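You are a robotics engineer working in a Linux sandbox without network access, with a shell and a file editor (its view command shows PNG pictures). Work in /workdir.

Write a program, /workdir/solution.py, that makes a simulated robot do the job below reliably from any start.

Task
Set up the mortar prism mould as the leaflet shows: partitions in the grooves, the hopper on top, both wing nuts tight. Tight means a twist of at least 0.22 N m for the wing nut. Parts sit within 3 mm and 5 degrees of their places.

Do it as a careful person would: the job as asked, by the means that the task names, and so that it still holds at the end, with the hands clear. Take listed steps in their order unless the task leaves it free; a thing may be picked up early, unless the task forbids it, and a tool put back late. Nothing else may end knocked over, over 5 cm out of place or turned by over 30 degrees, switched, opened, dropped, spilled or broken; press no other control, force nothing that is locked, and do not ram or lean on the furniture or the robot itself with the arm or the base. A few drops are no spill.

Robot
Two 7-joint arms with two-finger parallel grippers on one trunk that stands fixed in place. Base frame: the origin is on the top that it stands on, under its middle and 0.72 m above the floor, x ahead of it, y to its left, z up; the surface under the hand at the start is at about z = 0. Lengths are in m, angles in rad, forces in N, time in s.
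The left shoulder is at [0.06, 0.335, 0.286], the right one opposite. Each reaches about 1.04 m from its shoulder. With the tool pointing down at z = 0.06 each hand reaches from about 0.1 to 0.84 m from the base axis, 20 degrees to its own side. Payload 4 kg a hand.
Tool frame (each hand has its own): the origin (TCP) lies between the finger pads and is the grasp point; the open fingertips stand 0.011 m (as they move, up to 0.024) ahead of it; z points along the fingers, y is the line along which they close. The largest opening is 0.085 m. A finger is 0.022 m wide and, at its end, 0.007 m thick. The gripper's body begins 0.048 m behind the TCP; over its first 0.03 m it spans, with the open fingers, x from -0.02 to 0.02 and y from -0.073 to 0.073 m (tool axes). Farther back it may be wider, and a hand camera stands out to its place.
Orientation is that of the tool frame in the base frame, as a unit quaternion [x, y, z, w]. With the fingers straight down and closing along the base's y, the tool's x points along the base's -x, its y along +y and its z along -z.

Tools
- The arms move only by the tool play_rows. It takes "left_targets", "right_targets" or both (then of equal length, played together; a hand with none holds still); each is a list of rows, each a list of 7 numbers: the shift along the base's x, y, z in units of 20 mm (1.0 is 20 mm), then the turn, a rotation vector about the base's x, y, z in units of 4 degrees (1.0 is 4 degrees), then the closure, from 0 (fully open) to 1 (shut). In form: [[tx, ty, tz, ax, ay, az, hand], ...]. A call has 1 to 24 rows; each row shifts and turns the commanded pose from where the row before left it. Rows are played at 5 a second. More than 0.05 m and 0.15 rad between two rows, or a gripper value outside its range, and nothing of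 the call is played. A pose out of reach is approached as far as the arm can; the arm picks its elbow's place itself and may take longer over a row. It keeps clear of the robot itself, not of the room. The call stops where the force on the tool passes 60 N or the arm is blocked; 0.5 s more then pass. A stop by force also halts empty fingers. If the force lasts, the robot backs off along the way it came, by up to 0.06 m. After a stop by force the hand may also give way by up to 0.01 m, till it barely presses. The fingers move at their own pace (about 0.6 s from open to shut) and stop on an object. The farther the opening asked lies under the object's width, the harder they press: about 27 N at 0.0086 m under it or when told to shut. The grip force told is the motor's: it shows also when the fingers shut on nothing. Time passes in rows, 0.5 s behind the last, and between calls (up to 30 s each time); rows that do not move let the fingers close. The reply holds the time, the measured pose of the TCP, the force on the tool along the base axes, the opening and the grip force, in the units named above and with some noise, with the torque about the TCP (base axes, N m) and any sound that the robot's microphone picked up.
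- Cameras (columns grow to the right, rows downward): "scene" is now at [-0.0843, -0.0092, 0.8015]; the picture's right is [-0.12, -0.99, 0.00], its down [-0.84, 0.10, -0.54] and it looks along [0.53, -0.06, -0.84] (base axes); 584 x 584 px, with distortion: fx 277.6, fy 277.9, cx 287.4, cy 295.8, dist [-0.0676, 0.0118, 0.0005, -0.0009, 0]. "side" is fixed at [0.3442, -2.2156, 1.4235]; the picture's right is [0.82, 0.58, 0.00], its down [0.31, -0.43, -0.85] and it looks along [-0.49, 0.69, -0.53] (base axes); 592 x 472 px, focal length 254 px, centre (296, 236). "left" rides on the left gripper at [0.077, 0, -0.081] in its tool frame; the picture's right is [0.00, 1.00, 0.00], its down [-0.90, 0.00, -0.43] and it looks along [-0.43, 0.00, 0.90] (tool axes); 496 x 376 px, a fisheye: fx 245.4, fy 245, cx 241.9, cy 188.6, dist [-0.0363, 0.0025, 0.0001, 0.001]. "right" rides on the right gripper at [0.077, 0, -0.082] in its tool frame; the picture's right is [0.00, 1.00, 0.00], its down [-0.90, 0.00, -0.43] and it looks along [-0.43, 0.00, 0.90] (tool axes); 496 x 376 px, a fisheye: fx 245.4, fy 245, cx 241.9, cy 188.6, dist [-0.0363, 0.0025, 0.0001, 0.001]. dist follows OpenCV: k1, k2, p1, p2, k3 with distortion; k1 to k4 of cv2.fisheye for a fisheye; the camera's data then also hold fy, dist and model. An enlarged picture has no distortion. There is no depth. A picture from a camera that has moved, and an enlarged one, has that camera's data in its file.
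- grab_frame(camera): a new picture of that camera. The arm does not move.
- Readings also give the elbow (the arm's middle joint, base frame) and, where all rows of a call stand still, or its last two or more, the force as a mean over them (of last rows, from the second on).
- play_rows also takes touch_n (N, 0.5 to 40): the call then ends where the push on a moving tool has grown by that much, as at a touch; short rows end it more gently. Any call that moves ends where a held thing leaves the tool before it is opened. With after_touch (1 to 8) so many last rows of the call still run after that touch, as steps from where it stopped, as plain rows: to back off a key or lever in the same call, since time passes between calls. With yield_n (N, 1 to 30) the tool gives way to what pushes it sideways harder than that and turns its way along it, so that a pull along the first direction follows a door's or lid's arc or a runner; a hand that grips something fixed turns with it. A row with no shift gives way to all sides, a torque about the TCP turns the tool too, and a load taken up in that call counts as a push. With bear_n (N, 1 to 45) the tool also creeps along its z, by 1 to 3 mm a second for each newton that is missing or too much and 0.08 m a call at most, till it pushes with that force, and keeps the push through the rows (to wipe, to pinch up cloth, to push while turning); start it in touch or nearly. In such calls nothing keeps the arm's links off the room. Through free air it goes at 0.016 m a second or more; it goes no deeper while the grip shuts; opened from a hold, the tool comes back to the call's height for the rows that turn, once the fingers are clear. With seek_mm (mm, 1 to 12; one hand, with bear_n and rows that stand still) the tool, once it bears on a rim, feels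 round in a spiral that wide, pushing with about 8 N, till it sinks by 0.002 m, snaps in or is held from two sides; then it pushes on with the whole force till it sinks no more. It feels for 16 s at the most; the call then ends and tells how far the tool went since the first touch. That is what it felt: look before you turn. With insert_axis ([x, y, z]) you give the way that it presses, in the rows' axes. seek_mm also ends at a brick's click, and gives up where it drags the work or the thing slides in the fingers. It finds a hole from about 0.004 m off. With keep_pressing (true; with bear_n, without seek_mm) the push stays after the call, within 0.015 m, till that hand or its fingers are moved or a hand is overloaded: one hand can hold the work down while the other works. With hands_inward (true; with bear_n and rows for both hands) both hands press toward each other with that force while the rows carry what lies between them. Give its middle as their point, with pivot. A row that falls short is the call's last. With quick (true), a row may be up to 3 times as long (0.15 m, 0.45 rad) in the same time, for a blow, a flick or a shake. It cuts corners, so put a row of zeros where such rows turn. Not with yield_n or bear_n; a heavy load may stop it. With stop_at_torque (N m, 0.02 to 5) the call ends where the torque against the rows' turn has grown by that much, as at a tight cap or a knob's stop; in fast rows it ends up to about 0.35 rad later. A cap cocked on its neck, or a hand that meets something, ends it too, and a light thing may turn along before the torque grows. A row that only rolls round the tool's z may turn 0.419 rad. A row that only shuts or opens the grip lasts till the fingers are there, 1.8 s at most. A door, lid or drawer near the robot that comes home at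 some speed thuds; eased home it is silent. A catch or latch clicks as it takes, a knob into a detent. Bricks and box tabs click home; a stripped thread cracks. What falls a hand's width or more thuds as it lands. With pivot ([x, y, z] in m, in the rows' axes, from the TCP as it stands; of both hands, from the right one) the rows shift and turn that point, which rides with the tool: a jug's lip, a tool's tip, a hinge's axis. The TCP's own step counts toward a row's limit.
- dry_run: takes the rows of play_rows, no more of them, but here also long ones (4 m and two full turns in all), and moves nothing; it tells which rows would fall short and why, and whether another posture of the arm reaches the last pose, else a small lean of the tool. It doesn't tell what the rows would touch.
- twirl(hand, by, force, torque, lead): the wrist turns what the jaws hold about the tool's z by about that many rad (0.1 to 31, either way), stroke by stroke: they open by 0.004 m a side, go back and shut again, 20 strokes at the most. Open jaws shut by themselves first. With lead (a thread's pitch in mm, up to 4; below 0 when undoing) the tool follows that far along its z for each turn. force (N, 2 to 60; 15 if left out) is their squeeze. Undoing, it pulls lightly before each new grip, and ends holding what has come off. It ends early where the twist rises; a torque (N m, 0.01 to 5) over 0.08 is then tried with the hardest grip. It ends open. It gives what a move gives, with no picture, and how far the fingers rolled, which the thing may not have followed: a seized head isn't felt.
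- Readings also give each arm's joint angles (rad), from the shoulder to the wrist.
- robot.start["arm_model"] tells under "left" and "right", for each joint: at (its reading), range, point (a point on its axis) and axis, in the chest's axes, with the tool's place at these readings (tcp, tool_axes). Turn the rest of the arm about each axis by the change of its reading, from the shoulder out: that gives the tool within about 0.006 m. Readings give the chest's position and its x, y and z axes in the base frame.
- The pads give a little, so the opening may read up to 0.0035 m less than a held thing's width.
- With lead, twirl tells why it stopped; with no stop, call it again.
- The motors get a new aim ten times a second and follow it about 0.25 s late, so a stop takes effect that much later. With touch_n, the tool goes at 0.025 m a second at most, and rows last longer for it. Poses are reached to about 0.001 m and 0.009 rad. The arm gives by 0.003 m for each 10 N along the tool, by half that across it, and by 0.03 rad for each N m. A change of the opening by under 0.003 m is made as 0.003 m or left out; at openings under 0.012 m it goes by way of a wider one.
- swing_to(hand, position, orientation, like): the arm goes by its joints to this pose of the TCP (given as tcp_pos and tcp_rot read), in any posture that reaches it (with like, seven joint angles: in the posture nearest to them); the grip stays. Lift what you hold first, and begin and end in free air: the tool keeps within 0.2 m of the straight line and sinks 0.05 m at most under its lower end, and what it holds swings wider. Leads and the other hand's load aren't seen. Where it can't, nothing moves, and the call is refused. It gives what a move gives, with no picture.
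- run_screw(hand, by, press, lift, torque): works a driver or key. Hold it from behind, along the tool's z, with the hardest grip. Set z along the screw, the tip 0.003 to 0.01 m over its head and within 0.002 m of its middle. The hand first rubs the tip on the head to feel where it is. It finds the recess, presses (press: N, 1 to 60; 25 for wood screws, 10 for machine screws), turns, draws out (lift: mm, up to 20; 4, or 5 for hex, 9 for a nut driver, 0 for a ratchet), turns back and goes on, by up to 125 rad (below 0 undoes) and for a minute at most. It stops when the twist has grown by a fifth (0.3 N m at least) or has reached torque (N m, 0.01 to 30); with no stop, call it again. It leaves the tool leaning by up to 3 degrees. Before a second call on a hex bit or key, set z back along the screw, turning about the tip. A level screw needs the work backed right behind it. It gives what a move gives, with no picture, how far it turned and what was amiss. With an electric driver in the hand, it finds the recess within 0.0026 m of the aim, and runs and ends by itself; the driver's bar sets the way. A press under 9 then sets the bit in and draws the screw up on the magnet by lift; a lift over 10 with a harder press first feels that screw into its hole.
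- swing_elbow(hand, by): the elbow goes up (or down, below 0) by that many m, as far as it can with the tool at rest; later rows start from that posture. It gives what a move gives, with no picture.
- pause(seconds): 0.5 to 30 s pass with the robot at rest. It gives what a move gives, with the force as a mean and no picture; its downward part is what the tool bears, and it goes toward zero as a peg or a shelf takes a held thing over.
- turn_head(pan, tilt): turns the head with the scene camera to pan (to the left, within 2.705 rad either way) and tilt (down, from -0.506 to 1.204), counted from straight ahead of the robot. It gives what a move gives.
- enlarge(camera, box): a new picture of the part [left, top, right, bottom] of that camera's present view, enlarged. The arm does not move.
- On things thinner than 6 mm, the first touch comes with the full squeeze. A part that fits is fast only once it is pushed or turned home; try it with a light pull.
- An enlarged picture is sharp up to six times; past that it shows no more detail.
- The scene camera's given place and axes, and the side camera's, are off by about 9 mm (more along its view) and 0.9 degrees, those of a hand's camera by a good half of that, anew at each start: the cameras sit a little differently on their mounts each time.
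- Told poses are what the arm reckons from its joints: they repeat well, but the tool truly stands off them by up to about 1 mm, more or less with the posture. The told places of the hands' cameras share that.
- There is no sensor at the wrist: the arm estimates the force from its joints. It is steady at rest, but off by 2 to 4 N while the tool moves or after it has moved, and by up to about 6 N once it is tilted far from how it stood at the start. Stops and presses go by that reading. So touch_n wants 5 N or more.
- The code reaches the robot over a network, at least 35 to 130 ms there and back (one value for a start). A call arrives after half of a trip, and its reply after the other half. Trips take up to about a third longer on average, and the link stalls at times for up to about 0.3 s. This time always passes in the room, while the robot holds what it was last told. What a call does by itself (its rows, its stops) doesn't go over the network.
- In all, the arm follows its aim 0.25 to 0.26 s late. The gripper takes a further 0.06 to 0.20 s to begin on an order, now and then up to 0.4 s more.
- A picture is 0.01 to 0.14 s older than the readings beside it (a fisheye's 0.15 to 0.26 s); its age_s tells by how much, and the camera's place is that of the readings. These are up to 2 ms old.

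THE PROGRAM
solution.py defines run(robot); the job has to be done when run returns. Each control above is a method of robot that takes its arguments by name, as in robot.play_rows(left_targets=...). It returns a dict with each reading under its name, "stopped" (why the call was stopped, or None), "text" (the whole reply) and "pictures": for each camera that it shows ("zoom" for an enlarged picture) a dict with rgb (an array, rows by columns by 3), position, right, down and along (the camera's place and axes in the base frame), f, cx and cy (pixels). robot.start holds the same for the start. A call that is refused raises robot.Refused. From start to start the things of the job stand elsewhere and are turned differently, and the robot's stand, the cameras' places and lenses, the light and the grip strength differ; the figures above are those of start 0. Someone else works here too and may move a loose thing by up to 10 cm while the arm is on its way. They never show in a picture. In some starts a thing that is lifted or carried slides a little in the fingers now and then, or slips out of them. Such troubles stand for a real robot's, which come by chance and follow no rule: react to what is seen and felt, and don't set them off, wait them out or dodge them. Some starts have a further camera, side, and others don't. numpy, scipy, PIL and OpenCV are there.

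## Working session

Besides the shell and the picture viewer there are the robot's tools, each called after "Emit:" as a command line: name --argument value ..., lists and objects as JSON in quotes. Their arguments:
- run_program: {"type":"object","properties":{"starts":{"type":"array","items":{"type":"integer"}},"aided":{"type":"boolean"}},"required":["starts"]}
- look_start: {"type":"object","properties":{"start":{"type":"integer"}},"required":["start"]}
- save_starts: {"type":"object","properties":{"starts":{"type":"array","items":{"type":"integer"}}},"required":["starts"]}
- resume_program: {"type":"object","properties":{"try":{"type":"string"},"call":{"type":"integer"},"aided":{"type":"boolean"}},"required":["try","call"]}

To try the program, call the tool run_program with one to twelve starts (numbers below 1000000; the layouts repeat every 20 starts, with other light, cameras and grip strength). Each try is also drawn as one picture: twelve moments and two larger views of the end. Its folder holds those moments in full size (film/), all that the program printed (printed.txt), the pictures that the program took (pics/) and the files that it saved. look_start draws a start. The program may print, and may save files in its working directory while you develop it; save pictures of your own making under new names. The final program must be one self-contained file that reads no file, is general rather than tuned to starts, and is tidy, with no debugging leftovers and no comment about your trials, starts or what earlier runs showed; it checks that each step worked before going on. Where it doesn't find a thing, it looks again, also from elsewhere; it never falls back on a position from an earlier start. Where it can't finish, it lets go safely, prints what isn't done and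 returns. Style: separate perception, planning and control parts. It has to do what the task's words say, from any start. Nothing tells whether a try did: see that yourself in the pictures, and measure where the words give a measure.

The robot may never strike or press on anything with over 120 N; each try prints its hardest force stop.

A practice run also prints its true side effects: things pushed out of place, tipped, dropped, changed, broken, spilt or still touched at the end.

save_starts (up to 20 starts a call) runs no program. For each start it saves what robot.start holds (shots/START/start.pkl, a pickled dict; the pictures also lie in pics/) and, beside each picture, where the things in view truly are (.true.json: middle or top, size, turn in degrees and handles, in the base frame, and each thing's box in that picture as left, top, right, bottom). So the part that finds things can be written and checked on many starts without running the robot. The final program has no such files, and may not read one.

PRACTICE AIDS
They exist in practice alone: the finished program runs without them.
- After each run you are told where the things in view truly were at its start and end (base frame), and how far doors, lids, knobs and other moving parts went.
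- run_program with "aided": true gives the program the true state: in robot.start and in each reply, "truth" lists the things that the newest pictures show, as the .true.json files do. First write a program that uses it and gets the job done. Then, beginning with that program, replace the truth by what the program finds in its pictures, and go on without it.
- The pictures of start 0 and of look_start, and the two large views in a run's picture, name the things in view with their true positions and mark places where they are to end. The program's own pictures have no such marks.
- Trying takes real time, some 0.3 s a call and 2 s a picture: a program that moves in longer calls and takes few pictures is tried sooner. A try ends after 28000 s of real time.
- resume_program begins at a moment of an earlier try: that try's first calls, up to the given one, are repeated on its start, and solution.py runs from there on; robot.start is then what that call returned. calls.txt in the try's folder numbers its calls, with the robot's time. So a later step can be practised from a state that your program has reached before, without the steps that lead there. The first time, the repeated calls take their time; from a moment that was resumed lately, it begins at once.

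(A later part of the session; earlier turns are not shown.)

```bash
cd /workdir/dev; cat src/y_job.py src/v_survey.py; cat p17.py hooks.py inject.py stress1.py
```

```text
# ======================================================================
# The job
# ======================================================================

MOST_MOVES, MOST_SETBACKS_IN_A_ROW = 120, 10


class Job:
    """Follows the leaflet step by step, and takes up a step again where it went wrong."""

    def __init__(self, robot):
        self.fitter = Fitter(robot)
        self.scene, self.arms = self.fitter.scene, self.fitter.arms
        self.surveyed = False

    @contextlib.contextmanager
    def attempting(self, plan):
        """Note a plan that goes wrong, so that another is preferred next time."""
        try:
            yield
        except Setback:
            self.scene.failures.append(plan)
            self.scene.mishaps += [plan.thing.place, plan.arm.pose[:3, 3]]
            raise

    def move(self, things, choose):
        plan = choose(things, self.arms)
        if not plan:
            self.scene.mishaps += [thing.place for thing in (self.scene.base, *things)]
            plan = next(filter(None, (choose([self.fitter.look_closer(thing)], self.arms) for thing in things)), None)
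        if not plan:
            raise Lost("no part for this step can be found and taken")
        with self.attempting(plan):
            plan = self.fitter.line_up(plan, lambda thing, arms: choose([thing], arms))
            try:
                if plan:
                    self.fitter.perform(plan)
            except Jammed:
                if not self.loosen(plan.thing):
                    raise

    def loosen(self, thing):
        """Take a plate that is jammed or hemmed in by an end, and work it loose. Returns whether an end could be taken."""
        for plan in Planner(self.scene, self.arms).loosenings(thing):
            with contextlib.suppress(Jammed):
                self.fitter.park(plan.arm.other)
                self.fitter.take_hold(plan)
            if plan.arm.held:
                self.fitter.work_loose(plan)
                return True
        return False

    def onward(self, things, arms):
        return Planner(self.scene, arms).next_move(things, self.arms)

    def aside(self, things, arms):
        return Planner(self.scene, arms).next_move(things, self.arms, early=True)

    def clear_the_way(self):
        """Small parts that the finished mould would wall in are first laid where they can be taken."""
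        due = self.scene.open_slots()[0].kind
        for thing in [thing for thing in self.scene.things if thing.kind in SMALL_PARTS and thing.kind is not due]:
            if not Planner(self.scene.when_due(thing.kind), self.arms).graspable(thing, 2.5) and self.aside([thing], self.arms):
                self.move([thing], self.aside)

    def tighten(self):
        """Work on the higher of the nuts that are not tight."""
        slot = max(self.scene.open_slots(), key=lambda slot: slot.gap)
        plan = Planner(self.scene, self.arms).tightening(slot)
        if not plan:
            raise Lost("no way is found to turn a wing nut")
        with self.attempting(plan):
            self.fitter.screw_down(plan, next(other for other in self.scene.steps[-1] if other is not slot))

    def advance(self):
        """Make one move toward the leaflet's next step."""
        if not self.scene.base:
            return self.fitter.first_look()
        for arm in self.arms:
            if arm.held:
                self.scene.mishaps.append(arm.pose[:3, 3])
                return self.fitter.let_go(arm)
        if not self.surveyed:
            self.fitter.survey()
            self.surveyed = True
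            return self.clear_the_way()
        if all(slot.thing for slot in self.scene.slots):
            return self.tighten()
        kind = self.scene.open_slots()[0].kind
        things = [thing for thing in self.scene.things if thing.kind is kind]
        fallen = [thing for thing in things if fallen_plate(thing) or thing.ground > RACK_HEIGHT]
        return self.move(fallen or things, self.onward)

    def work(self):
        setbacks = 0
        for _ in range(MOST_MOVES):
            done = sum(slot.done for slot in self.scene.slots)
            try:
                self.advance()
            except Setback as setback:
                say('SETBACK', repr(setback))
                print(f"Setback: {setback}.")
                self.surveyed &= not isinstance(setback, Lost)
                setbacks += 1
            if sum(slot.done for slot in self.scene.slots) > done:
                setbacks = 0
            if not self.scene.open_slots() or setbacks >= MOST_SETBACKS_IN_A_ROW:
                return

    def withdraw(self):
        for step, arm in itertools.product((self.fitter.let_go, self.fitter.park), self.arms) if self.scene.base else ():
            with contextlib.suppress(Setback):
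                step(arm)

    def report(self):
        missing = [f"{slot.kind.name} not {'tight' if slot.thing else 'in place'}" for slot in self.scene.slots if not slot.done]
        print(f"Not done: {', '.join(missing)}." if missing else "The mould is set up and both wing nuts are tight.")


def run(robot):
    job = Job(robot)
    job.work()
    job.withdraw()
    job.report()


# ======================================================================
# Control: travelling and surveying
# ======================================================================

PARK_OFFSET = 0.4
VANTAGES = ((0.0, 0.28), (0.07, 0.24), (0.03, 0.2))


def downward(x, y, z, yaw):
    """The tool pointing down; at yaw 0 its camera is on the side of the base's +x."""
    return flat_pose(x, y, z, yaw) @ DOWN


class Cell:
    """The two arms and the scene that they work in."""

    def __init__(self, robot):
        self.link, self.scene = Link(robot), Scene()
        self.left, self.right = self.arms = Arm(self.link, "left"), Arm(self.link, "right")
        self.left.other, self.right.other = self.right, self.left
        self.vantages = itertools.cycle(VANTAGES)

    def router(self, arm):
        return Router(arm.kinematics, BENCH + self.scene.obstacles(), arm.other.body(), arm.hand())

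    def ease(self, arm):
        """Swing the elbow back where it has wandered to an awkward place."""
        joints = self.router(arm).easier_posture(arm.joints, arm.pose)
        if joints is not None:
            say('  ease',arm.joints.round(1))
            with contextlib.suppress(Refused):
                arm.swing(arm.pose, joints)

    def go(self, arm, goals, then=()):
        """Travel to one of the goals, from which the arm can go on through `then`."""
        router = self.router(arm)

        def still_clear(poses):
            return router.follows(arm.joints, poses) is not None

        def swing(T, joints):
            try:
                return arm.swing(T, joints)
            except Refused:
                say('   refused',arm.joints.round(1),joints.round(1))
                router.refused.append(np.array([arm.joints, joints]))
                return False

        for _ in range(12):
            route = router.best_route(arm.joints, arm.pose, goals, then)
            if not route:
                way_out = router.way_out(arm.joints, arm.pose)
                if way_out:
                    arm.travel(way_out, still_clear)
                elif not router.narrow():
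                    break
                say('   narrow or way out',bool(way_out))
                continue
            predicted(router, arm, route)
            if (arm.travel(route.before, still_clear) and all(swing(*ends) for ends in route.swings)
                    and arm.travel(route.after, still_clear) and router.follows(arm.joints, [arm.pose], then) is not None):
                return predicted(router, arm)
            say('   replan', arm.joints)
        raise Blocked(f"the {arm.side} arm finds no clear way")

    def hover(self, arm, x, y, z, yaw):
        """Bring the tool to about that place, pointing down, and let it come to rest."""
        inward = -np.sign(y - self.scene.base.place[1])
        self.go(arm, [downward(x + dx, y + inward * dy, z, yaw + turned * DEG)
                      for dy in (0, 0.04, 0.08) for dx in (0, 0.05) for turned in (0, -15, 15, -30, 30)])
        arm.rest(1)

    def park(self, arm):
        """Take the arm well aside of the base plate."""
        x, y, _ = self.scene.base.place
        aside = np.sign(arm.kinematics.shoulder[1])
        if aside * (arm.pose[1, 3] - y) < PARK_OFFSET - 0.09 or arm.pose[2, 3] < 0.23:
            self.hover(arm, x, y + aside * PARK_OFFSET, 0.28, 0)
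        self.ease(arm)
        arm.parked_body = arm.body()

    def first_look(self):
        """Find the walls and the base plate, roughly, in the pictures of the start; failing that, with the head turned."""
        pictures = self.link.robot.start["pictures"]
        views, robot = [arm.view(pictures[arm.side]) for arm in self.arms], self.left.body() + self.right.body()
        for pan in (None, 0.3, -0.4, 0.7):
            if pan:
                self.link.call("turn_head", pan=pan, tilt=1.0)
                pictures = self.link.call("grab_frame", camera="scene")["pictures"]
            views.append(View(pictures["scene"], Mount(), None, robot))
            bases = [poses[0] for view in views for poses in find_by_colour(view, BASE)]
            if bases:
                base = max(bases, key=lambda thing: thing.score)
                base.frame = flat_pose(*base.place, wrap(yaw_of(base.frame), np.pi))
                self.scene.room, self.scene.base = BenchMap(views).room().grown(0.01), base
                return
        raise Setback("the base plate is not found")

    def calibrate(self, arm):
        """Fit the camera's mount, and the base plate, to three close views of the plate."""
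        base, views = self.scene.base, []
        for yaw in (np.pi, np.pi / 2, 0):
            self.hover(arm, *base.place[:2], 0.19, yaw)
            views.append(arm.look(base.points, margin=20))
        found = [poses[0] for view in views for poses in find_by_colour(view, BASE) if poses[0].score > 0.85]
        if found:
            yaw = np.mean([wrap(yaw_of(thing.frame), np.pi) for thing in found])
            base.frame = flat_pose(*np.mean([thing.place for thing in found], axis=0), yaw)
        for reach in (0.008, 0.003):
            base = base.fitted(views, reach, mount=arm.mount)
        if base.score < 0.5:
            raise Setback("the base plate does not show clearly")
        self.scene.base, arm.base_frame = base, base.frame

    def note_seated(self, arm, views):
        """Note the parts that sit in their slots already, as one may that slipped out of the jaws over it."""
        scene = self.scene
        for step in scene.steps:
            for slot in (slot for slot in step if not slot.thing):
                seat = arm.base_frame @ inverse(scene.base.frame) @ scene.seat(slot)
                guesses = [seat] if slot.kind is not NUT else [
                    lifted(seat, -share * NUT_TRAVEL) @ turn(Z, yaw * DEG) for share in (0, 0.5, 1) for yaw in range(0, 180, 20)]
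                slot.thing, _ = find_seated(views, scene, arm.base_frame, slot, guesses)
            if not all(slot.thing for slot in step):
                return

    def survey(self):
        """Look over the whole bench with both hands' cameras, from other places each time, and list the loose parts."""
        scene, views, close = self.scene, [], {arm: [] for arm in self.arms}
        ahead, height = next(self.vantages)
        scene.mishaps += [thing.place for thing in scene.things if thing.kind in THICKNESS]
        for arm, steps in ((self.right, (-0.38, -0.19, 0)), (self.left, (0.4, 0.2, 0))):
            self.park(arm.other)
            for yaw, order in ((np.pi, steps), (0, steps[::-1])):
                for step in order:
                    self.hover(arm, scene.base.place[0] + ahead, scene.base.place[1] + step, height, yaw)
                    views.append(arm.look_around())
                    if step == 0 and arm.base_frame is not None:
                        close[arm].append(arm.look(scene.base.points))
                if arm.base_frame is None:
                    self.calibrate(arm)
        self.park(self.left)
        self.note_seated(self.left, close[self.left])
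        bench = BenchMap(views)
        if not len(scene.spots):
            scene.room = bench.room().grown(0.005)
        scene.things = find_parts(views, scene.base, scene.fixed(), scene.wanted(), scene.mishaps)
        scene.spots, scene.elbow_room = bench.elbow_room(union(t.solids for t in scene.things if t.kind.colour))
LIMIT=640
_pinches=pinches; FORCE=[None]
def pinches(kind): return [g for g in _pinches(kind) if FORCE[0] is None or abs(g.width-FORCE[0])<1e-4]
_fs=find_stance; TILT=[0]
def find_stance(solids,part,grip,roll,way):
    if isinstance(grip,Pinch) and tilt_of(part@grip.tool@DOWN)<TILT[0]: return None
    return _fs(solids,part,grip,roll,way)
def work(self):
    f=self.fitter; L=layout(f.link.robot); f.first_look(); f.survey()
    if L in (9,18):
        for t in [t for t in self.scene.things if fallen_plate(t)]:
            for i in range(2):
                try: self.move([t],lambda ts,arms: Planner(self.scene,arms).shoving(ts[0]))
                except Setback as s: say('SETBACK',repr(s))
                truth(f.link,'partition',t.pose); f.survey(); t=[t for t in self.scene.things if fallen_plate(t)][0]
        return
    for i in range(14):
        FORCE[0]=(.018,.0415,.007,.013)[(i+L)%4]; TILT[0]=(0,25*DEG)[(i//4+L//4)%2]
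        ts=sorted([t for t in self.scene.things if t.kind is NUT],key=lambda t:t.place[1])[:1]
        say('TRY',FORCE,round(TILT[0]/DEG),th(ts[0]))
        if not Planner(self.scene,self.arms).freeing(ts[0]): say('no plan'); continue
        try: self.move(ts,lambda ts,arms: Planner(self.scene,arms).freeing(ts[0]))
        except Setback as s:
            say('SETBACK',repr(s)); truth(f.link,'nut',ts[0].pose)
            try:
                if any(a.held for a in self.arms): self.advance()
                t=min([t for t in self.scene.things if t.kind is NUT]+ts,key=lambda t:distance(t.frame,ts[0].frame)); f.look_closer(t)
            except Setback as s: say('SETBACK',repr(s)); f.survey()
Job.work=work


import pickle, time, traceback
STRICT=False; LIMIT=1900
np.set_printoptions(precision=4,suppress=True,linewidth=200)
def six(T): return np.r_[T[:3,3]*1000,Rotation.from_matrix(T[:3,:3]).as_rotvec()/DEG].round(1)
LOG=open('log.txt','w'); NOW={'t':0,'n':0,'p':0}
def say(*a): print('%4d p%d %.0fs'%(NOW['n'],NOW['p'],NOW['t']),*a,file=LOG,flush=True)
def truth(link,name,near=None):
    if 'truth' in link.robot.start:
        t=[x for x in link.call('grab_frame',camera='scene')['truth'] if name in x['name']]
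        if near is not None: t=sorted(t,key=lambda x:np.linalg.norm(x['centre']-near[:3,3]))[:1]
        say('     truth',[(x['centre'],x['yaw'],x.get('tilt')) for x in t],'' if near is None else near[:3,3])
_call=Link.call
def call(self,name,**k):
    NOW['n']+=1
    if NOW['t']>LIMIT: raise RuntimeError('time')
    r=_call(self,name,**k); NOW['t']=r.get('time_s',NOW['t']); NOW['p']+=name in('grab_frame','enlarge')
    NOW.setdefault('truth',{}).update({(NOW['p'],i):x for i,x in enumerate(r.get('truth') or [])} if name=='grab_frame' else {})
    extra=[l[:130] for l in r.get('text','').split('\n') if l and not l.startswith(('left','right','chest','head','time_s','picture')) and 'as much as was asked' not in l and not l.startswith(('hardest press','stops so far'))]
    if extra and name not in('grab_frame','enlarge'): say('  !',name,*extra)
    return r
Link.call=call
def slim(v): return dict(rgb=v.rgb,told=v.told,f=v.f,centre=v.centre,model=v.model,dist=v.dist,blinds=(v.blinds.poses,v.blinds.halves,v.blinds.rounds),arms=(v.arms.centres,v.arms.radii),error=v.mount.error,mount=id(v.mount),tint=v.mount.bench_colour)
def slim_thing(t): return ((BASE,*PARTS).index(t.kind),*((t.kind.rests.index(t.rest),t.frame) if t.rest in t.kind.rests else (-1,t.pose)),t.score,t.ground)
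def fat_thing(a,b,*c): k=(BASE,*PARTS)[a]; return Thing(k,k.rests[b],*c) if b>=0 else askew(k,*c[:2])
def keep(name,views,**k): pickle.dump(dict(views=[slim(v) for v in views],**k),open('v%03d_%s.pkl'%(NOW['p'],name),'wb'))
def wrap_fn(owner,name,after):
    f=owner[name] if isinstance(owner,dict) else getattr(owner,name)
    def g(*a,**k):
        r=f(*a,**k); after(r,*a); return r
    owner.__setitem__(name,g) if isinstance(owner,dict) else setattr(owner,name,g)
def th(t): return t and '%s %s (%.4f %.4f %.4f) %.0f s%.2f'%(t.kind.name,t.rest.name,*t.place,yaw_of(t.frame)/DEG,t.score)
def desc(p):
    if not p: return 'NONE'
    if not p.grip: return 'SHOVE %s %s lean%.0f c%.1f'%(p.arm.side,((p.place.tool-p.pick.tool)[:2,3]*1e3).round(),tilt_of(p.pick.tool@DOWN)/DEG,p.cost)
    g=p.grip; return ('PINCH%.0f '%(g.width*1e3))*isinstance(g,Pinch)+'%s %s pitch%.0f roll%.0f bite%.0f open%.0f c%.1f'%(p.arm.side,'-> '+th(p.result) if p.result else 'slot' if p.place else 'edges',np.arcsin(g.contact[0,2])/DEG,np.arcsin(p.pick.tool[2,1])/DEG,g.bite*1e3,p.pick.opening*1e3,p.cost)
wrap_fn(Arm,'swing',lambda r,a,T,q: say('  swing',a.side,a.pose[:3,3],a.joints.round(1)))
PRED={}; TRAILS=open('trails.pkl','wb')
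def predicted(router,arm,route=None):
    if route is not None: PRED['q']=None if route.swings else router.trace(arm.joints[None],route.before)[0][0,-1]
    elif PRED['q'] is not None:
        e=arm.kinematics.forward(np.array([PRED['q'],arm.joints]))[1][:,3]
        if np.linalg.norm(e[0]-e[1])>0.03: say('   elbow off',e[1]-e[0],PRED['q'].round(2),arm.joints.round(2))
_rows=Arm.rows_to
def rows_to(self,poses):
    pickle.dump((self.side,self.joints,self.pose,np.array(poses)),TRAILS); TRAILS.flush(); return _rows(self,poses)
Arm.rows_to=rows_to
wrap_fn(Cell,'calibrate',lambda r,c,a: say('cal',six(a.base_frame),round(c.scene.base.score,2),six(a.mount.error)))
def _parts(r,views,base,fixed,wanted,mishaps):
    say('survey','; '.join(th(t) for t in r)); pickle.dump(dict(truth=NOW.get('truth'),views=[slim(v) for v in views],base=base.frame,fixed=fixed.__dict__,mishaps=mishaps,wanted=[wanted[k] for k in PARTS]),open('survey%03d.pkl'%NOW['p'],'wb'))
wrap_fn(globals(),'find_parts',_parts)
def _rec(r,view,thing,others): say(' see',th(r),'was',six(inverse(thing.frame)@r.frame) if r else th(thing)); keep('see',[view],thing=slim_thing(thing),others=others.__dict__)
wrap_fn(globals(),'recognise',_rec)
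def _held(r,view,kind,guess,tool,others,*a): say('  held',six(inverse(guess)@r.pose),round(r.support,2),r.count); keep('held',view,kind=kind.name,guess=guess,tool=tool,others=others.__dict__)
wrap_fn(globals(),'fit_held',_held)
def _off(r,view,kind,guess,others): say('  offered',six(inverse(guess)@r.pose),round(r.support,2),r.count); keep('offer',[view],kind=kind.name,guess=guess,others=others.__dict__)
wrap_fn(globals(),'fit_offered',_off)
wrap_fn(globals(),'fit_mould',lambda r,view,scene,guess,o: say('  mould',six(inverse(guess)@r),'FAILED'*(r is guess)))
wrap_fn(Fitter,'line_up',lambda r,*a: say('PLAN',desc(r)))
wrap_fn(Fitter,'close_on',lambda r,f,a,*p: say('  grasp w=%.4f'%a.opening,a.reading('grasp_force')))
wrap_fn(Arm,'set_opening',lambda r,a,o: TRACE and say('  open',o,a.opening))
TRACE=False
wrap_fn(Fitter,'lower_into',lambda r,f,arm,slot,goal,o: say('  lowered',six(inverse(r)@arm.part),arm.force))
def self_link(arm): return arm.link
wrap_fn(globals(),'find_seated',lambda r,views,scene,frame,slot,g: keep('seated%d'%scene.slots.index(slot),views,frame=frame,guesses=g))
_misfit=misfit
def misfit(kind,part,seat):
    r=_misfit(kind,part,seat); say('  misfit',kind.name,(part[:3,3]-seat[:3,3])*1e3,'%.1f'%(r[1]/DEG)); return r
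def checkpoint(f):
    sc=f.scene
    pickle.dump(dict(room=sc.room.__dict__,base=slim_thing(sc.base),things=[slim_thing(t) for t in sc.things],slots=[(s.seat,s.thing and slim_thing(s.thing)) for s in sc.slots],spots=(sc.spots,sc.elbow_room),arms=[(a.mount.error,a.base_frame,a.parked_body.__dict__) for a in f.arms],n=NOW['n']),open('state%04d.pkl'%NOW['n'],'wb'))
def restore(f,path):
    d=pickle.load(open(path,'rb')); sc=f.scene
    sc.room=Solids(**d['room']); sc.base=fat_thing(*d['base']); sc.things=[fat_thing(*t) for t in d['things']]; sc.spots,sc.elbow_room=d['spots']; NOW['n']=d['n']
    for s,(seat,t) in zip(sc.slots,d['slots']): s.seat,s.thing=seat,t and fat_thing(*t)
    for a,(e,b,pb) in zip(f.arms,d['arms']): a.mount.error,a.base_frame,a.parked_body=e,b,Spheres(**pb)
_go=Cell.go
def go(self,arm,goals,then=()):
    try: _go(self,arm,goals,then)
    except Setback:
        pickle.dump(dict(side=arm.side,q=arm.joints,pose=arm.pose,goals=goals,then=then,solids=(BENCH+self.scene.obstacles()).__dict__,other=arm.other.body().__dict__,hand=arm.hand().__dict__),open('go%04d.pkl'%NOW['n'],'wb')); raise
Cell.go=go
_move=Job.move
def move(self,*a): checkpoint(self.fitter); say('----'); _move(self,*a)
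Job.move=move
_run=run
def run(robot):
    try:
        for c in ('left','right','scene'):
            if c not in robot.start.setdefault('pictures',{}): robot.start['pictures'][c]=robot.grab_frame(camera=c)['pictures'][c]
        _run(robot); say('END')
    except Exception: say(traceback.format_exc())
INJECT={}; RNG=[np.random.default_rng(0)]
_travel=Arm.travel
def travel(self,poses,still_clear):
    k=self.held and self.held.kind.name
    if k and INJECT.get(k) and len(poses)>2:
        INJECT[k]-=1; n=RNG[0].integers(0,len(poses)+1)
        if n: _travel(self,poses[:n],still_clear)
        say('INJECT',k,n,len(poses),six(self.part)); held,self.held=self.held,None
        self.set_opening(self.opening+.008); self.rest(2); self.held=held; self.set_opening(0)
    return _travel(self,poses,still_clear)
Arm.travel=travel
_survey=Cell.survey
def survey(self):
    _survey(self)
    if 'truth' in self.link.robot.start and self.scene.mishaps:
        seen={}
        for k,x in sorted(NOW['truth'].items()):
            if k[0]>NOW['p']-14 and 'roller' not in x['name'] and 'leaflet' not in x['name']: seen[(x['name'],tuple(np.round(x['centre'],2)))]=x
        for x in seen.values():
            t=min([t for t in self.scene.things+self.scene.assembled()[1:] if t.kind.name in x['name']],key=lambda t:np.linalg.norm(t.place-x['centre']),default=None)
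            e=t and (t.place-x['centre']+(0,0,.014*(t.kind is HOPPER)))*1e3
            if t is None or np.abs(e[:2]).max()>5 or abs(e[2])>5+8*(t.kind is NUT) or x.get('tilt') and 'plate' in x['name']: say('  TRUE',x['name'],x['centre'],x['yaw'],x.get('tilt'),t and (t.rest.name,e.round()))
Cell.survey=survey

INJECT.update({'hopper':1,'sleeve':1}); LIMIT=1800
def _no_tighten(self): raise RuntimeError('all placed')
Job.tighten=_no_tighten
_run0=run
def run(robot):
    RNG[0]=np.random.default_rng(int(np.asarray(robot.start['pictures']['scene']['rgb']).sum())); _run0(robot)
```

```bash
cd /workdir/dev; cat src/d_parts.py src/c_gripper.py; cat t13.py t16.py
```

```text
# ======================================================================
# The parts of the kit
# ======================================================================

BASE_HALF, BASE_TOP = (0.100, 0.145), 0.012
PIN_X, PIN_Y, PIN_TOP = 0.050, 0.087, 0.0263
STUD_Y, STUD_TOP, COLLAR_TOP = 0.128, 0.095, 0.0512
PLATE_HEIGHT = 0.040
END_PLATE_SIZE, PARTITION_SIZE = np.array([(0.180, 0.014, PLATE_HEIGHT), (0.166, 0.010, PLATE_HEIGHT)])
LEAFLET_LEAN, RACK_HEIGHT = 22 * DEG, 0.015
GROOVES, GROOVE_WIDTH, GROOVE_DEPTH = (-0.075, -0.025, 0.025, 0.075), 0.0114, 0.0036
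HOPPER_HEIGHT, EAR_THICKNESS = 0.028, 0.006
SLEEVE_HEIGHT, SLEEVE_RADIUS = 0.026, 0.011
HUB_HEIGHT, HUB_RADIUS, NUT_HEIGHT, NUT_SPAN = 0.013, 0.009, 0.025, 0.042
SLEEVE_TOP = BASE_TOP + PLATE_HEIGHT + EAR_THICKNESS + SLEEVE_HEIGHT
LEDGES = 0.005, BASE_TOP + PLATE_HEIGHT + EAR_THICKNESS, BASE_TOP + PLATE_HEIGHT + HOPPER_HEIGHT
NUT_TRAVEL, PITCH = 7 * MM, 1.25 * MM
WING_THICKNESS, WING_WIDTH = 0.0044, 0.007
WING = [(0.009, 0.003), (0.0138, 0.0043), (0.021, 0.015), (0.0205, 0.023), (0.0155, 0.025), (0.009, 0.0135)]


def base_shape():
    """The base plate. Origin: on the table under its middle; the studs lie along y."""
    hx, hy = BASE_HALF
    shape = Shape(box(-hx, hx, -hy, hy, 0, BASE_TOP - 0.5 * MM))
    shape.rectangle(-hx + 0.6 * MM, hx - 0.6 * MM, -hy + 0.6 * MM, hy - 0.6 * MM, BASE_TOP, 5 * MM, 0.4)
    for b in (-1, 1):
        y = b * STUD_Y
        shape.solids += cylinder(0, y, 0.008, 0, COLLAR_TOP) + cylinder(0, y, 0.004, 0, STUD_TOP - MM)
        shape.circle(0, y, 0.0031, STUD_TOP, 12)
        shape.circle(0, y, 0.008, COLLAR_TOP, 24)
        shape.shaft(0, y, 0.004, COLLAR_TOP, STUD_TOP, 12)
        shape.shaft(0, y, 0.008, BASE_TOP, COLLAR_TOP, 6, 0.5)
        for a in (-1, 1):
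            shape.solids += cylinder(a * PIN_X, b * PIN_Y, 0.003, 0, PIN_TOP - 2 * MM)
            shape.circle(a * PIN_X, b * PIN_Y, 0.0017, PIN_TOP, 12)
            shape.circle(a * 0.085, b * 0.130, 0.00335, 0.0145, 16)
            shape.hole(a * 0.085, b * 0.130, 0.0016, 0.0145, 8)
    return shape


def end_plate_shape():
    """An end plate. Origin: its middle; x runs along it, z up, and the grooves face +y."""
    hx, hy, hz = END_PLATE_SIZE / 2
    corners = [(-hx, hy), (-hx, -hy), (hx, -hy), (hx, hy)]
    solids = box(-hx, hx, -hy, hy - GROOVE_DEPTH, -hz, hz)
    for x in GROOVES[::-1]:
        a, b = x + GROOVE_WIDTH / 2, x - GROOVE_WIDTH / 2
        solids += box(corners[-1][0], a, 0, hy, -hz, hz)
        corners += [(a, hy), (a, hy - GROOVE_DEPTH), (b, hy - GROOVE_DEPTH), (b, hy)]
    shape = Shape(solids + box(corners[-1][0], -hx, 0, hy, -hz, hz))
    for z in (-hz, hz):
        shape.outline([(x, y, z) for x, y in corners], 2.5 * MM)
        for x in (-PIN_X, PIN_X):
            shape.hole(x, 0, 0.0034, z, 20)
    for x, y in corners:
        shape.line((x, y, -hz), (x, y, hz), 5 * MM, 0.6)
    return shape


def partition_shape():
    """A partition, with bevelled edges. Origin: its middle; x runs along it, z up."""
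    half, bevel = PARTITION_SIZE / 2, MM
    shape = Shape(Solids([np.eye(4)], [half - bevel / 2], [False]))
    for i, a, b in itertools.product(range(3), (-1, 1), (-1, 1)):
        along, u, v = np.roll(np.eye(3), -i, axis=0) * [[1], [a], [b]]
        middle, end = (u + v) * (half - bevel / 2), along * (half - bevel)
        shape.line(middle - end, middle + end, min(end.sum() / 8, 3 * MM), 1.0, unit(u + v), (u - v) * bevel / 2)
    return shape


def hopper_shape():
    """The hopper. Origin: the middle of its underside; the ears lie along x."""
    top, ear = HOPPER_HEIGHT, EAR_THICKNESS
    shape = Shape(union(box(a * 0.080, a * 0.086, -0.076, 0.076, 0, top)
                        + box(-0.086, 0.086, a * 0.070, a * 0.076, 0, top)
                        + box(-0.086, 0.086, a * 0.022, a * 0.028, 0, top)
                        + box(a * 0.086, a * 0.142, -0.014, 0.014, 0, ear) for a in (-1, 1)))
    shape.rectangle(-0.086, 0.086, -0.076, 0.076, top - 0.3 * MM, 5 * MM)
    for y0, y1 in ((-0.070, -0.028), (-0.022, 0.022), (0.028, 0.070)):
        shape.rectangle(0.080, -0.080, y0, y1, top - 0.3 * MM, 5 * MM)
    for a in (-1, 1):
        for b in (-1, 1):
            shape.line((a * 0.086, b * 0.0138, ear), (a * 0.142, b * 0.0138, ear))
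        shape.line((a * 0.1418, -0.014, ear), (a * 0.1418, 0.014, ear))
        shape.hole(a * STUD_Y, 0, 0.005, ear, 20)
    return shape


def sleeve_shape():
    """A sleeve. Origin: its middle; z is its axis."""
    half = SLEEVE_HEIGHT / 2
    shape = Shape(cylinder(0, 0, SLEEVE_RADIUS, -half, half))
    for z in (-half, half):
        shape.circle(0, 0, SLEEVE_RADIUS - 0.1 * MM, z, 40)
        shape.hole(0, 0, 0.0056, z, 20, 0.5)
    shape.shaft(0, 0, SLEEVE_RADIUS, -half, half, 10)
    return shape


def nut_shape():
    """A wing nut. Origin: the middle of its underside; z is its axis, the wings lie along x."""
    wing = (box(-0.0035, 0.0035, -0.0022, 0.0022, -0.0095, 0.0095).at(shift(0.0145, 0, 0.014) @ turn(Y, 0.54))
            + box(0.016, 0.0205, -0.0022, 0.0022, 0.015, 0.023))
    shape = Shape(cylinder(0, 0, HUB_RADIUS, 0, HUB_HEIGHT) + wing + wing.at(turn(Z, np.pi)))
    for z in (0, HUB_HEIGHT):
        shape.circle(0, 0, HUB_RADIUS - 0.25 * MM, z, 32)
        shape.hole(0, 0, 0.0047, z, 20, 0.7)
    shape.shaft(0, 0, HUB_RADIUS, 0, HUB_HEIGHT, 6)
    for a, y in itertools.product((-1, 1), (-0.0017, 0.0017)):
        for (x0, z0), (x1, z1) in zip(WING, WING[1:]):
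            shape.line((a * x0, y, z0), (a * x1, y, z1), 1.5 * MM, 0.7)
    return shape


class Rest:
    """One way in which a part lies on the bench.

    `lay` is the part's pose in a level frame at `height`; the look repeats after the yaw `period`;
    `play` is how far it may be off this way of lying: in height, and in tilt about x and y.
    """

    def __init__(self, name, shape, lay, height, period, play):
        self.name, self.lay, self.height, self.period, self.play = name, lay, height, period, play
        self.shape = Group([(shape, lay)])
        self.lowest = -self.shape.points[:, 2].min()


class Kind:
    """A kind of part: how many there are, its colour, its shape and the ways it can lie."""

    def __init__(self, name, count, colour, shape, rests):
        self.name, self.count, self.colour, self.shape = name, count, colour, shape
        self.rests = [Rest(label, shape, *details) for label, *details in rests]
        self.spheres = covering_spheres(shape.solids, 0.01)


def plate_kind(name, count, shape, size, faces):
    """`faces` are the quarter turns that lay the plate on a face that looks different."""
    rests = [("upright", np.eye(4), PLATE_HEIGHT / 2 + 3 * MM, len(faces) * np.pi, (5 * MM, 0.02, 0.002))]
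    rests += [("flat", turn(X, face * np.pi / 2), size[1] / 2 + MM, np.pi, (4 * MM, 0.08, 0.03)) for face in faces]
    return Kind(name, count, None, shape, rests)


LEVEL = (0.3 * MM, 0.003, 0.003)
ON_SIDE = turn(X, np.pi / 2)
BASE = Kind("base", 1, "red", base_shape(), [("upright", np.eye(4), 0, np.pi, (0.1 * MM, 1e-4, 1e-4))])
END_PLATE = plate_kind("end plate", 2, end_plate_shape(), END_PLATE_SIZE, (1, -1))
PARTITION = plate_kind("partition", 4, partition_shape(), PARTITION_SIZE, (1,))
HOPPER = Kind("hopper", 1, "green", hopper_shape(), [("upright", np.eye(4), 0, np.pi, (2 * MM, 0.02, 0.01))])
SLEEVE = Kind("sleeve", 2, "black", sleeve_shape(), [
    ("upright", np.eye(4), SLEEVE_HEIGHT / 2, 0, LEVEL), ("lying", ON_SIDE, SLEEVE_RADIUS, np.pi, LEVEL)])
NUT = Kind("wing nut", 2, "gold", nut_shape(), [
    ("upright", shift(0, 0, -0.01), 0.01, np.pi, LEVEL),
    *[("lying", turn(Y, roll) @ ON_SIDE @ shift(0, 0, -0.011), HUB_RADIUS, 2 * np.pi, (0.3 * MM, 0.003, 0.15))
      for roll in (0, -0.3, 0.3)],
    ("on its wings", turn(X, 2.09) @ shift(0, 0, -0.011), 0.0088, 2 * np.pi, (0.5 * MM, 0.03, 0.01))])
THICKNESS = {END_PLATE: END_PLATE_SIZE[1], PARTITION: PARTITION_SIZE[1]}
PARTS, SMALL_PARTS = (END_PLATE, PARTITION, HOPPER, SLEEVE, NUT), (SLEEVE, NUT)


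# ======================================================================
# The gripper, in its tool frame
# ======================================================================

FULL_OPENING = 0.085
PAD_LENGTH, PAD_HALF_WIDTH, PAD_THICKNESS = 0.0375, 0.011, 0.0075


def finger_joints(opening):
    """(y, z) of the joints of one finger's linkage: inner, pad, outer, elbow and drive."""
    inner, drive = np.array([0.0132, -0.0775]), np.array([0.0306, -0.0835])
    lean = np.arcsin((opening / 2 + PAD_THICKNESS - inner[0]) / 0.0575)
    pad = inner + 0.0575 * np.array([np.sin(lean), np.cos(lean)])
    swing = 0.570 - lean
    elbow = drive + 0.0318 * np.array([np.cos(swing), np.sin(swing)])
    return inner, pad, pad + (0.018, -0.0065), elbow, drive


def tip_ahead(opening):
    """How far the fingertips stand ahead of the TCP."""
    return finger_joints(opening)[1][1] + 0.0445


def gripper_solids(opening):
    """The fingers and the palm, as they hide things from the hand's camera."""
    inner, pad, outer, elbow, drive = finger_joints(opening)
    tip, near = tip_ahead(opening), opening / 2

    def link(a, b, half_width):
        length = np.linalg.norm(b - a) / 2 + 0.007
        slope = turn(X, np.arctan2(b[1] - a[1], b[0] - a[0]))
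        return box(-half_width, half_width, -length, length, -0.007, 0.007).at(shift(0, *(a + b) / 2) @ slope)

    finger = union([box(-PAD_HALF_WIDTH, PAD_HALF_WIDTH, near, near + PAD_THICKNESS, tip - PAD_LENGTH, tip),
                    box(-0.011, 0.011, near, near + 0.014, pad[1], tip - 0.015),
                    link(inner, pad, 0.0195), link(pad, outer, 0.0135),
                    link(outer, elbow, 0.0135), link(elbow, drive, 0.0135)])
    return finger + finger.at(turn(Z, np.pi)) + box(-0.0375, 0.0375, -0.043, 0.043, -0.14, -0.066)


class Spheres:
    """A moving body as a cloud of spheres, for clearance checks."""

    def __init__(self, centres=(), radii=()):
        self.centres = np.array(centres, float).reshape(-1, 3)
        self.radii = np.zeros(len(self.centres)) + radii

    def __add__(self, other):
        return Spheres(np.vstack([self.centres, other.centres]), np.concatenate([self.radii, other.radii]))

    def at(self, T):
        return Spheres(apply(T, self.centres), self.radii)


def lattice(xs, ys, zs):
    return np.array(list(itertools.product(xs, ys, zs)))


@functools.lru_cache(maxsize=256)
def gripper_spheres(opening):
    """The whole hand: fingers, palm and camera."""
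    inner, pad, outer, elbow, drive = finger_joints(opening)
    tip, near, r = tip_ahead(opening), opening / 2, PAD_THICKNESS / 2

    def link(a, b, half_width, n):
        xs = np.linspace(0.007 - half_width, half_width - 0.007, 2 + (half_width > 0.015))
        return Spheres([(x, y, z) for y, z in np.linspace(a, b, n) for x in xs], 0.0072)

    finger = (Spheres(lattice(np.linspace(-0.0075, 0.0075, 4), [near + r], tip - np.linspace(r, 0.034, 6)), r)
              + Spheres(lattice([-0.011, 0, 0.011], [near, near + PAD_THICKNESS], [tip]), 0.0)
              + link((near + 0.007, tip - 0.022), pad, 0.012, 3) + link(inner, pad, 0.0195, 5)
              + link(outer, elbow, 0.0135, 5) + link(elbow, drive, 0.0135, 3))
    palm = (Spheres(lattice([-0.02, 0.02], [-0.025, 0, 0.025], [-0.083]), 0.02)
            + Spheres(lattice([0], [0], [-0.105, -0.13]), 0.043))
    camera = (Spheres(lattice([0.055, 0.08], [-0.015, 0.015], [-0.095]), 0.02)
              + Spheres(lattice([0.058], [-0.026, 0, 0.026], [-0.153]), 0.026)
              + Spheres(lattice([-0.04], [0], [-0.115]), 0.022))
    return finger + finger.at(turn(Z, np.pi)) + palm + camera


def covering_spheres(solids, step=0.02):
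    """Spheres that roughly cover the solids."""
    cover = Spheres()
    for T, half in zip(solids.poses, solids.halves):
        counts = np.ceil(2 * half / step).astype(int)
        ticks = [(np.arange(n) + 0.5) * 2 * h / n - h for h, n in zip(half, counts)]
        cover += Spheres(apply(T, lattice(*ticks)), np.linalg.norm(half / counts))
    return cover
from t7 import *
for s in map(int,sys.argv[1:]):
    sc,arms=cell(s); rng=np.random.default_rng(s)
    for kind in (SLEEVE,NUT):
        sc=sc.when_due(kind); sc.things=[t for t in sc.things if t.kind is not kind]; res=[]
        while len(res)<14:
            p=apply(sc.base.frame,(rng.uniform(-.17,.24),rng.uniform(-.27,.27),0)); g=ground_at(sc.base,p)
            rest=kind.rests[rng.choice([0,1,1,1] if kind is SLEEVE else [0,1,2,4])]
            t=Thing(kind,rest,flat_pose(*p[:2],g+rest.height,rng.uniform(-3.14,3.14)),1,g)
            if sc.obstacles().gaps(t.points+(0,0,.001)).min()<.0003: continue
            q=apply(inverse(sc.base.frame),p)
            t0=time.time(); pl=Planner(sc.supposing(None,t),arms).next_move([t],arms)
            res.append('(%d,%d %s %s %.0fs)'%(q[0]*1e3,q[1]*1e3,rest.name[:2],'NONE' if not pl else 'P%.0f c%.0f'%(pl.grip.width*1e3,pl.cost) if isinstance(pl.grip,Pinch) else 'st' if pl.result else 'ok',time.time()-t0))
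        print(s,kind.name,' '.join(res),flush=True)
from vw import *
def sload(run,n=None):
    fs=sorted(glob.glob(f'/workdir/runs/{run}/survey*.pkl')); f=fs[0] if n is None else [f for f in fs if int(f[-7:-4])<=n][-1]
    d=pickle.load(open(f,'rb')); d['views']=[unslim(v) for v in d['views']]; d['base']=Thing(BASE,BASE.rests[0],d['base']); d['fixed']=Solids(**d['fixed']); d['wanted']=dict(zip(PARTS,d['wanted'])); return d
def masks(v):
    c=v.colours; im=np.zeros_like(v.rgb)
    for m,col in ((c.bench,(120,90,50)),(c.steel,(90,90,220)),(c.pale,(220,220,255)),(c.red,(255,0,0)),(c.green,(0,200,0)),(c.gold,(255,220,0)),(c.black,(40,0,60))): im[m]=col
    im[~v.clear]//=3; return im
def sheet(vs,k=.6,name='a'):
    rows=[np.hstack([cv2.resize(f(v),None,fx=k,fy=k,interpolation=cv2.INTER_AREA) for v in vs]) for f in (lambda v:v.rgb,masks)]
    return np.vstack(rows)
from t2 import FakeLink
from t7 import desc
def cell_at(run,n=None):
    sc,d=state(run,n); s=int(run.split('start')[1]); import os
    st=start(s if os.path.exists(f'/workdir/shots/{s}') else s%20); L=FakeLink(st); arms=[Arm(L,h) for h in('left','right')]; arms[0].other,arms[1].other=arms[1],arms[0]
    for a,(e,b,pb) in zip(arms,d['arms']): a.mount.error,a.base_frame,a.parked_body=e,b,Spheres(**pb)
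    return sc,arms
def th(t): return t and '%s %s (%.3f %.3f %.3f) %.0f'%(t.kind.name,t.rest.name,*t.place,yaw_of(t.frame)/DEG)
```

```bash
cd /workdir/dev; for s in 0 2 5 7; do echo == $s; grep -E 'TRY|PLAN|SETB|no plan|grasp' ../runs/060_start$s/log.txt | cut -c1-170 | head -24; done
```

```text
== 0
  62 p20 76s TRY [0.018] 0 wing nut lying (0.5015 -0.1192 0.0092) 94 s0.77
  62 p20 76s no plan
  62 p20 76s TRY [0.0415] 0 wing nut lying (0.5015 -0.1192 0.0092) 94 s0.77
  62 p20 76s no plan
  62 p20 76s TRY [0.007] 0 wing nut lying (0.5015 -0.1192 0.0092) 94 s0.77
  68 p21 101s PLAN PINCH7 right -> wing nut askew (0.2860 -0.3960 0.0088) 142 s1.00 pitch15 roll1 bite10 open23 c3.6
  76 p21 112s SETBACK Jammed('the jaws do not close on the wing nut as planned')
  80 p23 115s TRY [0.013] 0 wing nut lying (0.5007 -0.1239 0.0089) 95 s0.89
  89 p24 130s PLAN PINCH13 left -> wing nut askew (0.2650 -0.3330 0.0087) -176 s1.00 pitch-15 roll-0 bite10 open23 c2.6
  94 p24 138s   grasp w=0.0132 26.5
  95 p24 139s SETBACK Lost('the wing nut slipped out of the jaws')
 103 p26 150s TRY [0.018] 25 wing nut lying (0.4979 -0.1185 0.0089) 93 s0.86
 103 p26 150s no plan
 103 p26 150s TRY [0.0415] 25 wing nut lying (0.4979 -0.1185 0.0089) 93 s0.86
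 103 p26 150s no plan
 103 p26 150s TRY [0.007] 25 wing nut lying (0.4979 -0.1185 0.0089) 93 s0.86
 107 p27 155s PLAN PINCH7 right -> wing nut askew (0.2860 -0.3540 0.0087) -86 s1.00 pitch8 roll-14 bite10 open23 c4.2
 115 p27 166s SETBACK Jammed('the jaws do not close on the wing nut as planned')
 120 p29 170s TRY [0.013] 25 wing nut lying (0.4985 -0.1198 0.0109) 91 s0.84
 126 p30 179s PLAN PINCH13 right -> wing nut askew (0.2860 -0.4380 0.0087) 93 s1.00 pitch30 roll0 bite10 open23 c4.0
 131 p30 187s   grasp w=0.0132 27.5
 142 p32 200s TRY [0.018] 0 wing nut askew (0.2860 -0.4380 0.0087) 93 s1.00
 142 p32 200s no plan
 142 p32 200s TRY [0.0415] 0 wing nut askew (0.2860 -0.4380 0.0087) 93 s1.00
== 2
  72 p20 158s TRY [0.007] 0 wing nut lying (0.4535 -0.0245 0.0089) -74 s0.77
  77 p21 180s PLAN PINCH7 right -> wing nut askew (0.4960 -0.4170 0.0087) 17 s1.00 pitch15 roll-1 bite5 open14 c4.6
  85 p21 191s SETBACK Jammed('the jaws do not close on the wing nut as planned')
  89 p23 194s TRY [0.013] 0 wing nut lying (0.4553 -0.0276 0.0089) -72 s0.89
 101 p25 211s PLAN PINCH13 left -> wing nut askew (0.2230 -0.4170 0.0087) -71 s1.00 pitch15 roll-0 bite10 open23 c2.1
 106 p25 219s   grasp w=0.0133 28.9
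 108 p25 221s SETBACK Blocked('the left arm finds no clear way')
 113 p26 234s SETBACK Lost('a part had to be let go')
 165 p42 304s TRY [0.018] 0 wing nut lying (0.4503 -0.0144 0.0088) -72 s0.73
 165 p42 304s no plan
 165 p42 304s TRY [0.0415] 0 wing nut lying (0.4503 -0.0144 0.0088) -72 s0.73
 165 p42 304s no plan
 165 p42 304s TRY [0.007] 25 wing nut lying (0.4503 -0.0144 0.0088) -72 s0.73
 165 p42 304s no plan
 165 p42 304s TRY [0.013] 25 wing nut lying (0.4503 -0.0144 0.0088) -72 s0.73
 180 p45 337s PLAN PINCH13 right -> wing nut askew (0.4960 -0.4170 0.0087) 18 s1.00 pitch45 roll-0 bite10 open23 c3.0
 186 p45 347s   grasp w=0.0136 29.0
 198 p47 361s TRY [0.018] 25 wing nut askew (0.4960 -0.4170 0.0087) 18 s1.00
 198 p47 361s no plan
 198 p47 361s TRY [0.0415] 25 wing nut askew (0.4960 -0.4170 0.0087) 18 s1.00
 198 p47 361s no plan
 198 p47 361s TRY [0.007] 0 wing nut askew (0.4960 -0.4170 0.0087) 18 s1.00
 206 p48 382s PLAN PINCH7 right -> wing nut askew (0.4960 -0.3960 0.0095) -162 s1.00 pitch-21 roll-19 bite5 open23 c3.1
 214 p48 393s SETBACK Jammed('the jaws do not close on the wing nut as planned')
== 5
  71 p20 154s TRY [0.0415] 25 wing nut lying (0.4993 -0.2319 0.0092) -111 s0.82
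  71 p20 154s no plan
  71 p20 154s TRY [0.007] 25 wing nut lying (0.4993 -0.2319 0.0092) -111 s0.82
  71 p20 154s no plan
  71 p20 154s TRY [0.013] 25 wing nut lying (0.4993 -0.2319 0.0092) -111 s0.82
  76 p21 175s PLAN PINCH13 right -> wing nut askew (0.6010 -0.3960 0.0087) 157 s1.00 pitch-45 roll0 bite10 open29 c1.5
  81 p21 182s   grasp w=0.0127 27.9
  94 p23 199s TRY [0.018] 25 wing nut askew (0.6010 -0.3960 0.0087) 157 s1.00
  94 p23 199s no plan
  94 p23 199s TRY [0.0415] 0 wing nut askew (0.6010 -0.3960 0.0087) 157 s1.00
  99 p24 205s PLAN NONE
  99 p24 205s TRY [0.007] 0 wing nut lying (0.6056 -0.3863 0.0090) 157 s0.87
 103 p25 210s PLAN PINCH7 right -> wing nut askew (0.6010 -0.3960 0.0087) -23 s1.00 pitch15 roll-14 bite10 open23 c3.9
 111 p25 220s SETBACK Jammed('the jaws do not close on the wing nut as planned')
 115 p27 224s TRY [0.013] 0 wing nut lying (0.6047 -0.3888 0.0090) 158 s0.88
 121 p28 233s PLAN PINCH13 right -> wing nut askew (0.6010 -0.3960 0.0098) 158 s1.00 pitch-15 roll0 bite10 open29 c2.7
 126 p28 240s   grasp w=0.0151 27.5
 137 p30 251s TRY [0.018] 0 wing nut askew (0.6010 -0.3960 0.0098) 158 s1.00
 137 p30 251s no plan
 137 p30 251s TRY [0.0415] 25 wing nut askew (0.6010 -0.3960 0.0098) 158 s1.00
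 137 p30 251s no plan
 137 p30 251s TRY [0.007] 25 wing nut askew (0.6010 -0.3960 0.0098) 158 s1.00
 144 p31 269s PLAN PINCH7 right -> wing nut askew (0.6010 -0.3960 0.0099) -17 s1.00 pitch8 roll20 bite10 open23 c4.6
 152 p31 279s SETBACK Jammed('the jaws do not close on the wing nut as planned')
== 7
  69 p20 130s TRY [0.013] 25 wing nut lying (0.5038 -0.1484 0.0089) -15 s0.82
  74 p21 150s PLAN PINCH13 right -> wing nut askew (0.5170 -0.3330 0.0087) 76 s1.00 pitch45 roll0 bite10 open29 c1.5
  81 p21 163s   grasp w=0.0132 20.7
  95 p23 182s TRY [0.018] 25 wing nut askew (0.5170 -0.3330 0.0087) 76 s1.00
  95 p23 182s no plan
  95 p23 182s TRY [0.0415] 25 wing nut askew (0.5170 -0.3330 0.0087) 76 s1.00
  95 p23 182s no plan
  95 p23 182s TRY [0.007] 25 wing nut askew (0.5170 -0.3330 0.0087) 76 s1.00
 104 p25 191s PLAN PINCH7 right -> wing nut askew (0.5170 -0.3330 0.0087) -104 s1.00 pitch15 roll-15 bite10 open23 c3.6
 112 p25 201s SETBACK Jammed('the jaws do not close on the wing nut as planned')
 117 p27 206s TRY [0.013] 0 wing nut lying (0.5271 -0.3334 0.0090) 77 s0.96
 121 p28 211s PLAN PINCH13 right -> wing nut askew (0.5170 -0.3330 0.0093) 76 s1.00 pitch45 roll-0 bite10 open29 c2.6
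 126 p28 218s   grasp w=0.0132 20.0
 137 p30 230s TRY [0.018] 0 wing nut askew (0.5170 -0.3330 0.0093) 76 s1.00
 137 p30 230s no plan
 137 p30 230s TRY [0.0415] 0 wing nut askew (0.5170 -0.3330 0.0093) 76 s1.00
 137 p30 230s no plan
 137 p30 230s TRY [0.007] 0 wing nut askew (0.5170 -0.3330 0.0093) 76 s1.00
 142 p31 237s PLAN PINCH7 right -> wing nut askew (0.5170 -0.3330 0.0090) -105 s1.00 pitch15 roll18 bite10 open23 c4.2
 150 p31 247s SETBACK Jammed('the jaws do not close on the wing nut as planned')
 156 p33 254s TRY [0.013] 25 wing nut askew (0.5174 -0.3326 0.0087) 74 s0.83
 160 p34 258s PLAN PINCH13 right -> wing nut askew (0.5170 -0.3330 0.0091) 72 s1.00 pitch60 roll0 bite10 open29 c4.3
 165 p34 265s   grasp w=0.0127 20.6
 176 p36 276s TRY [0.018] 25 wing nut askew (0.5170 -0.3330 0.0091) 72 s1.00
```

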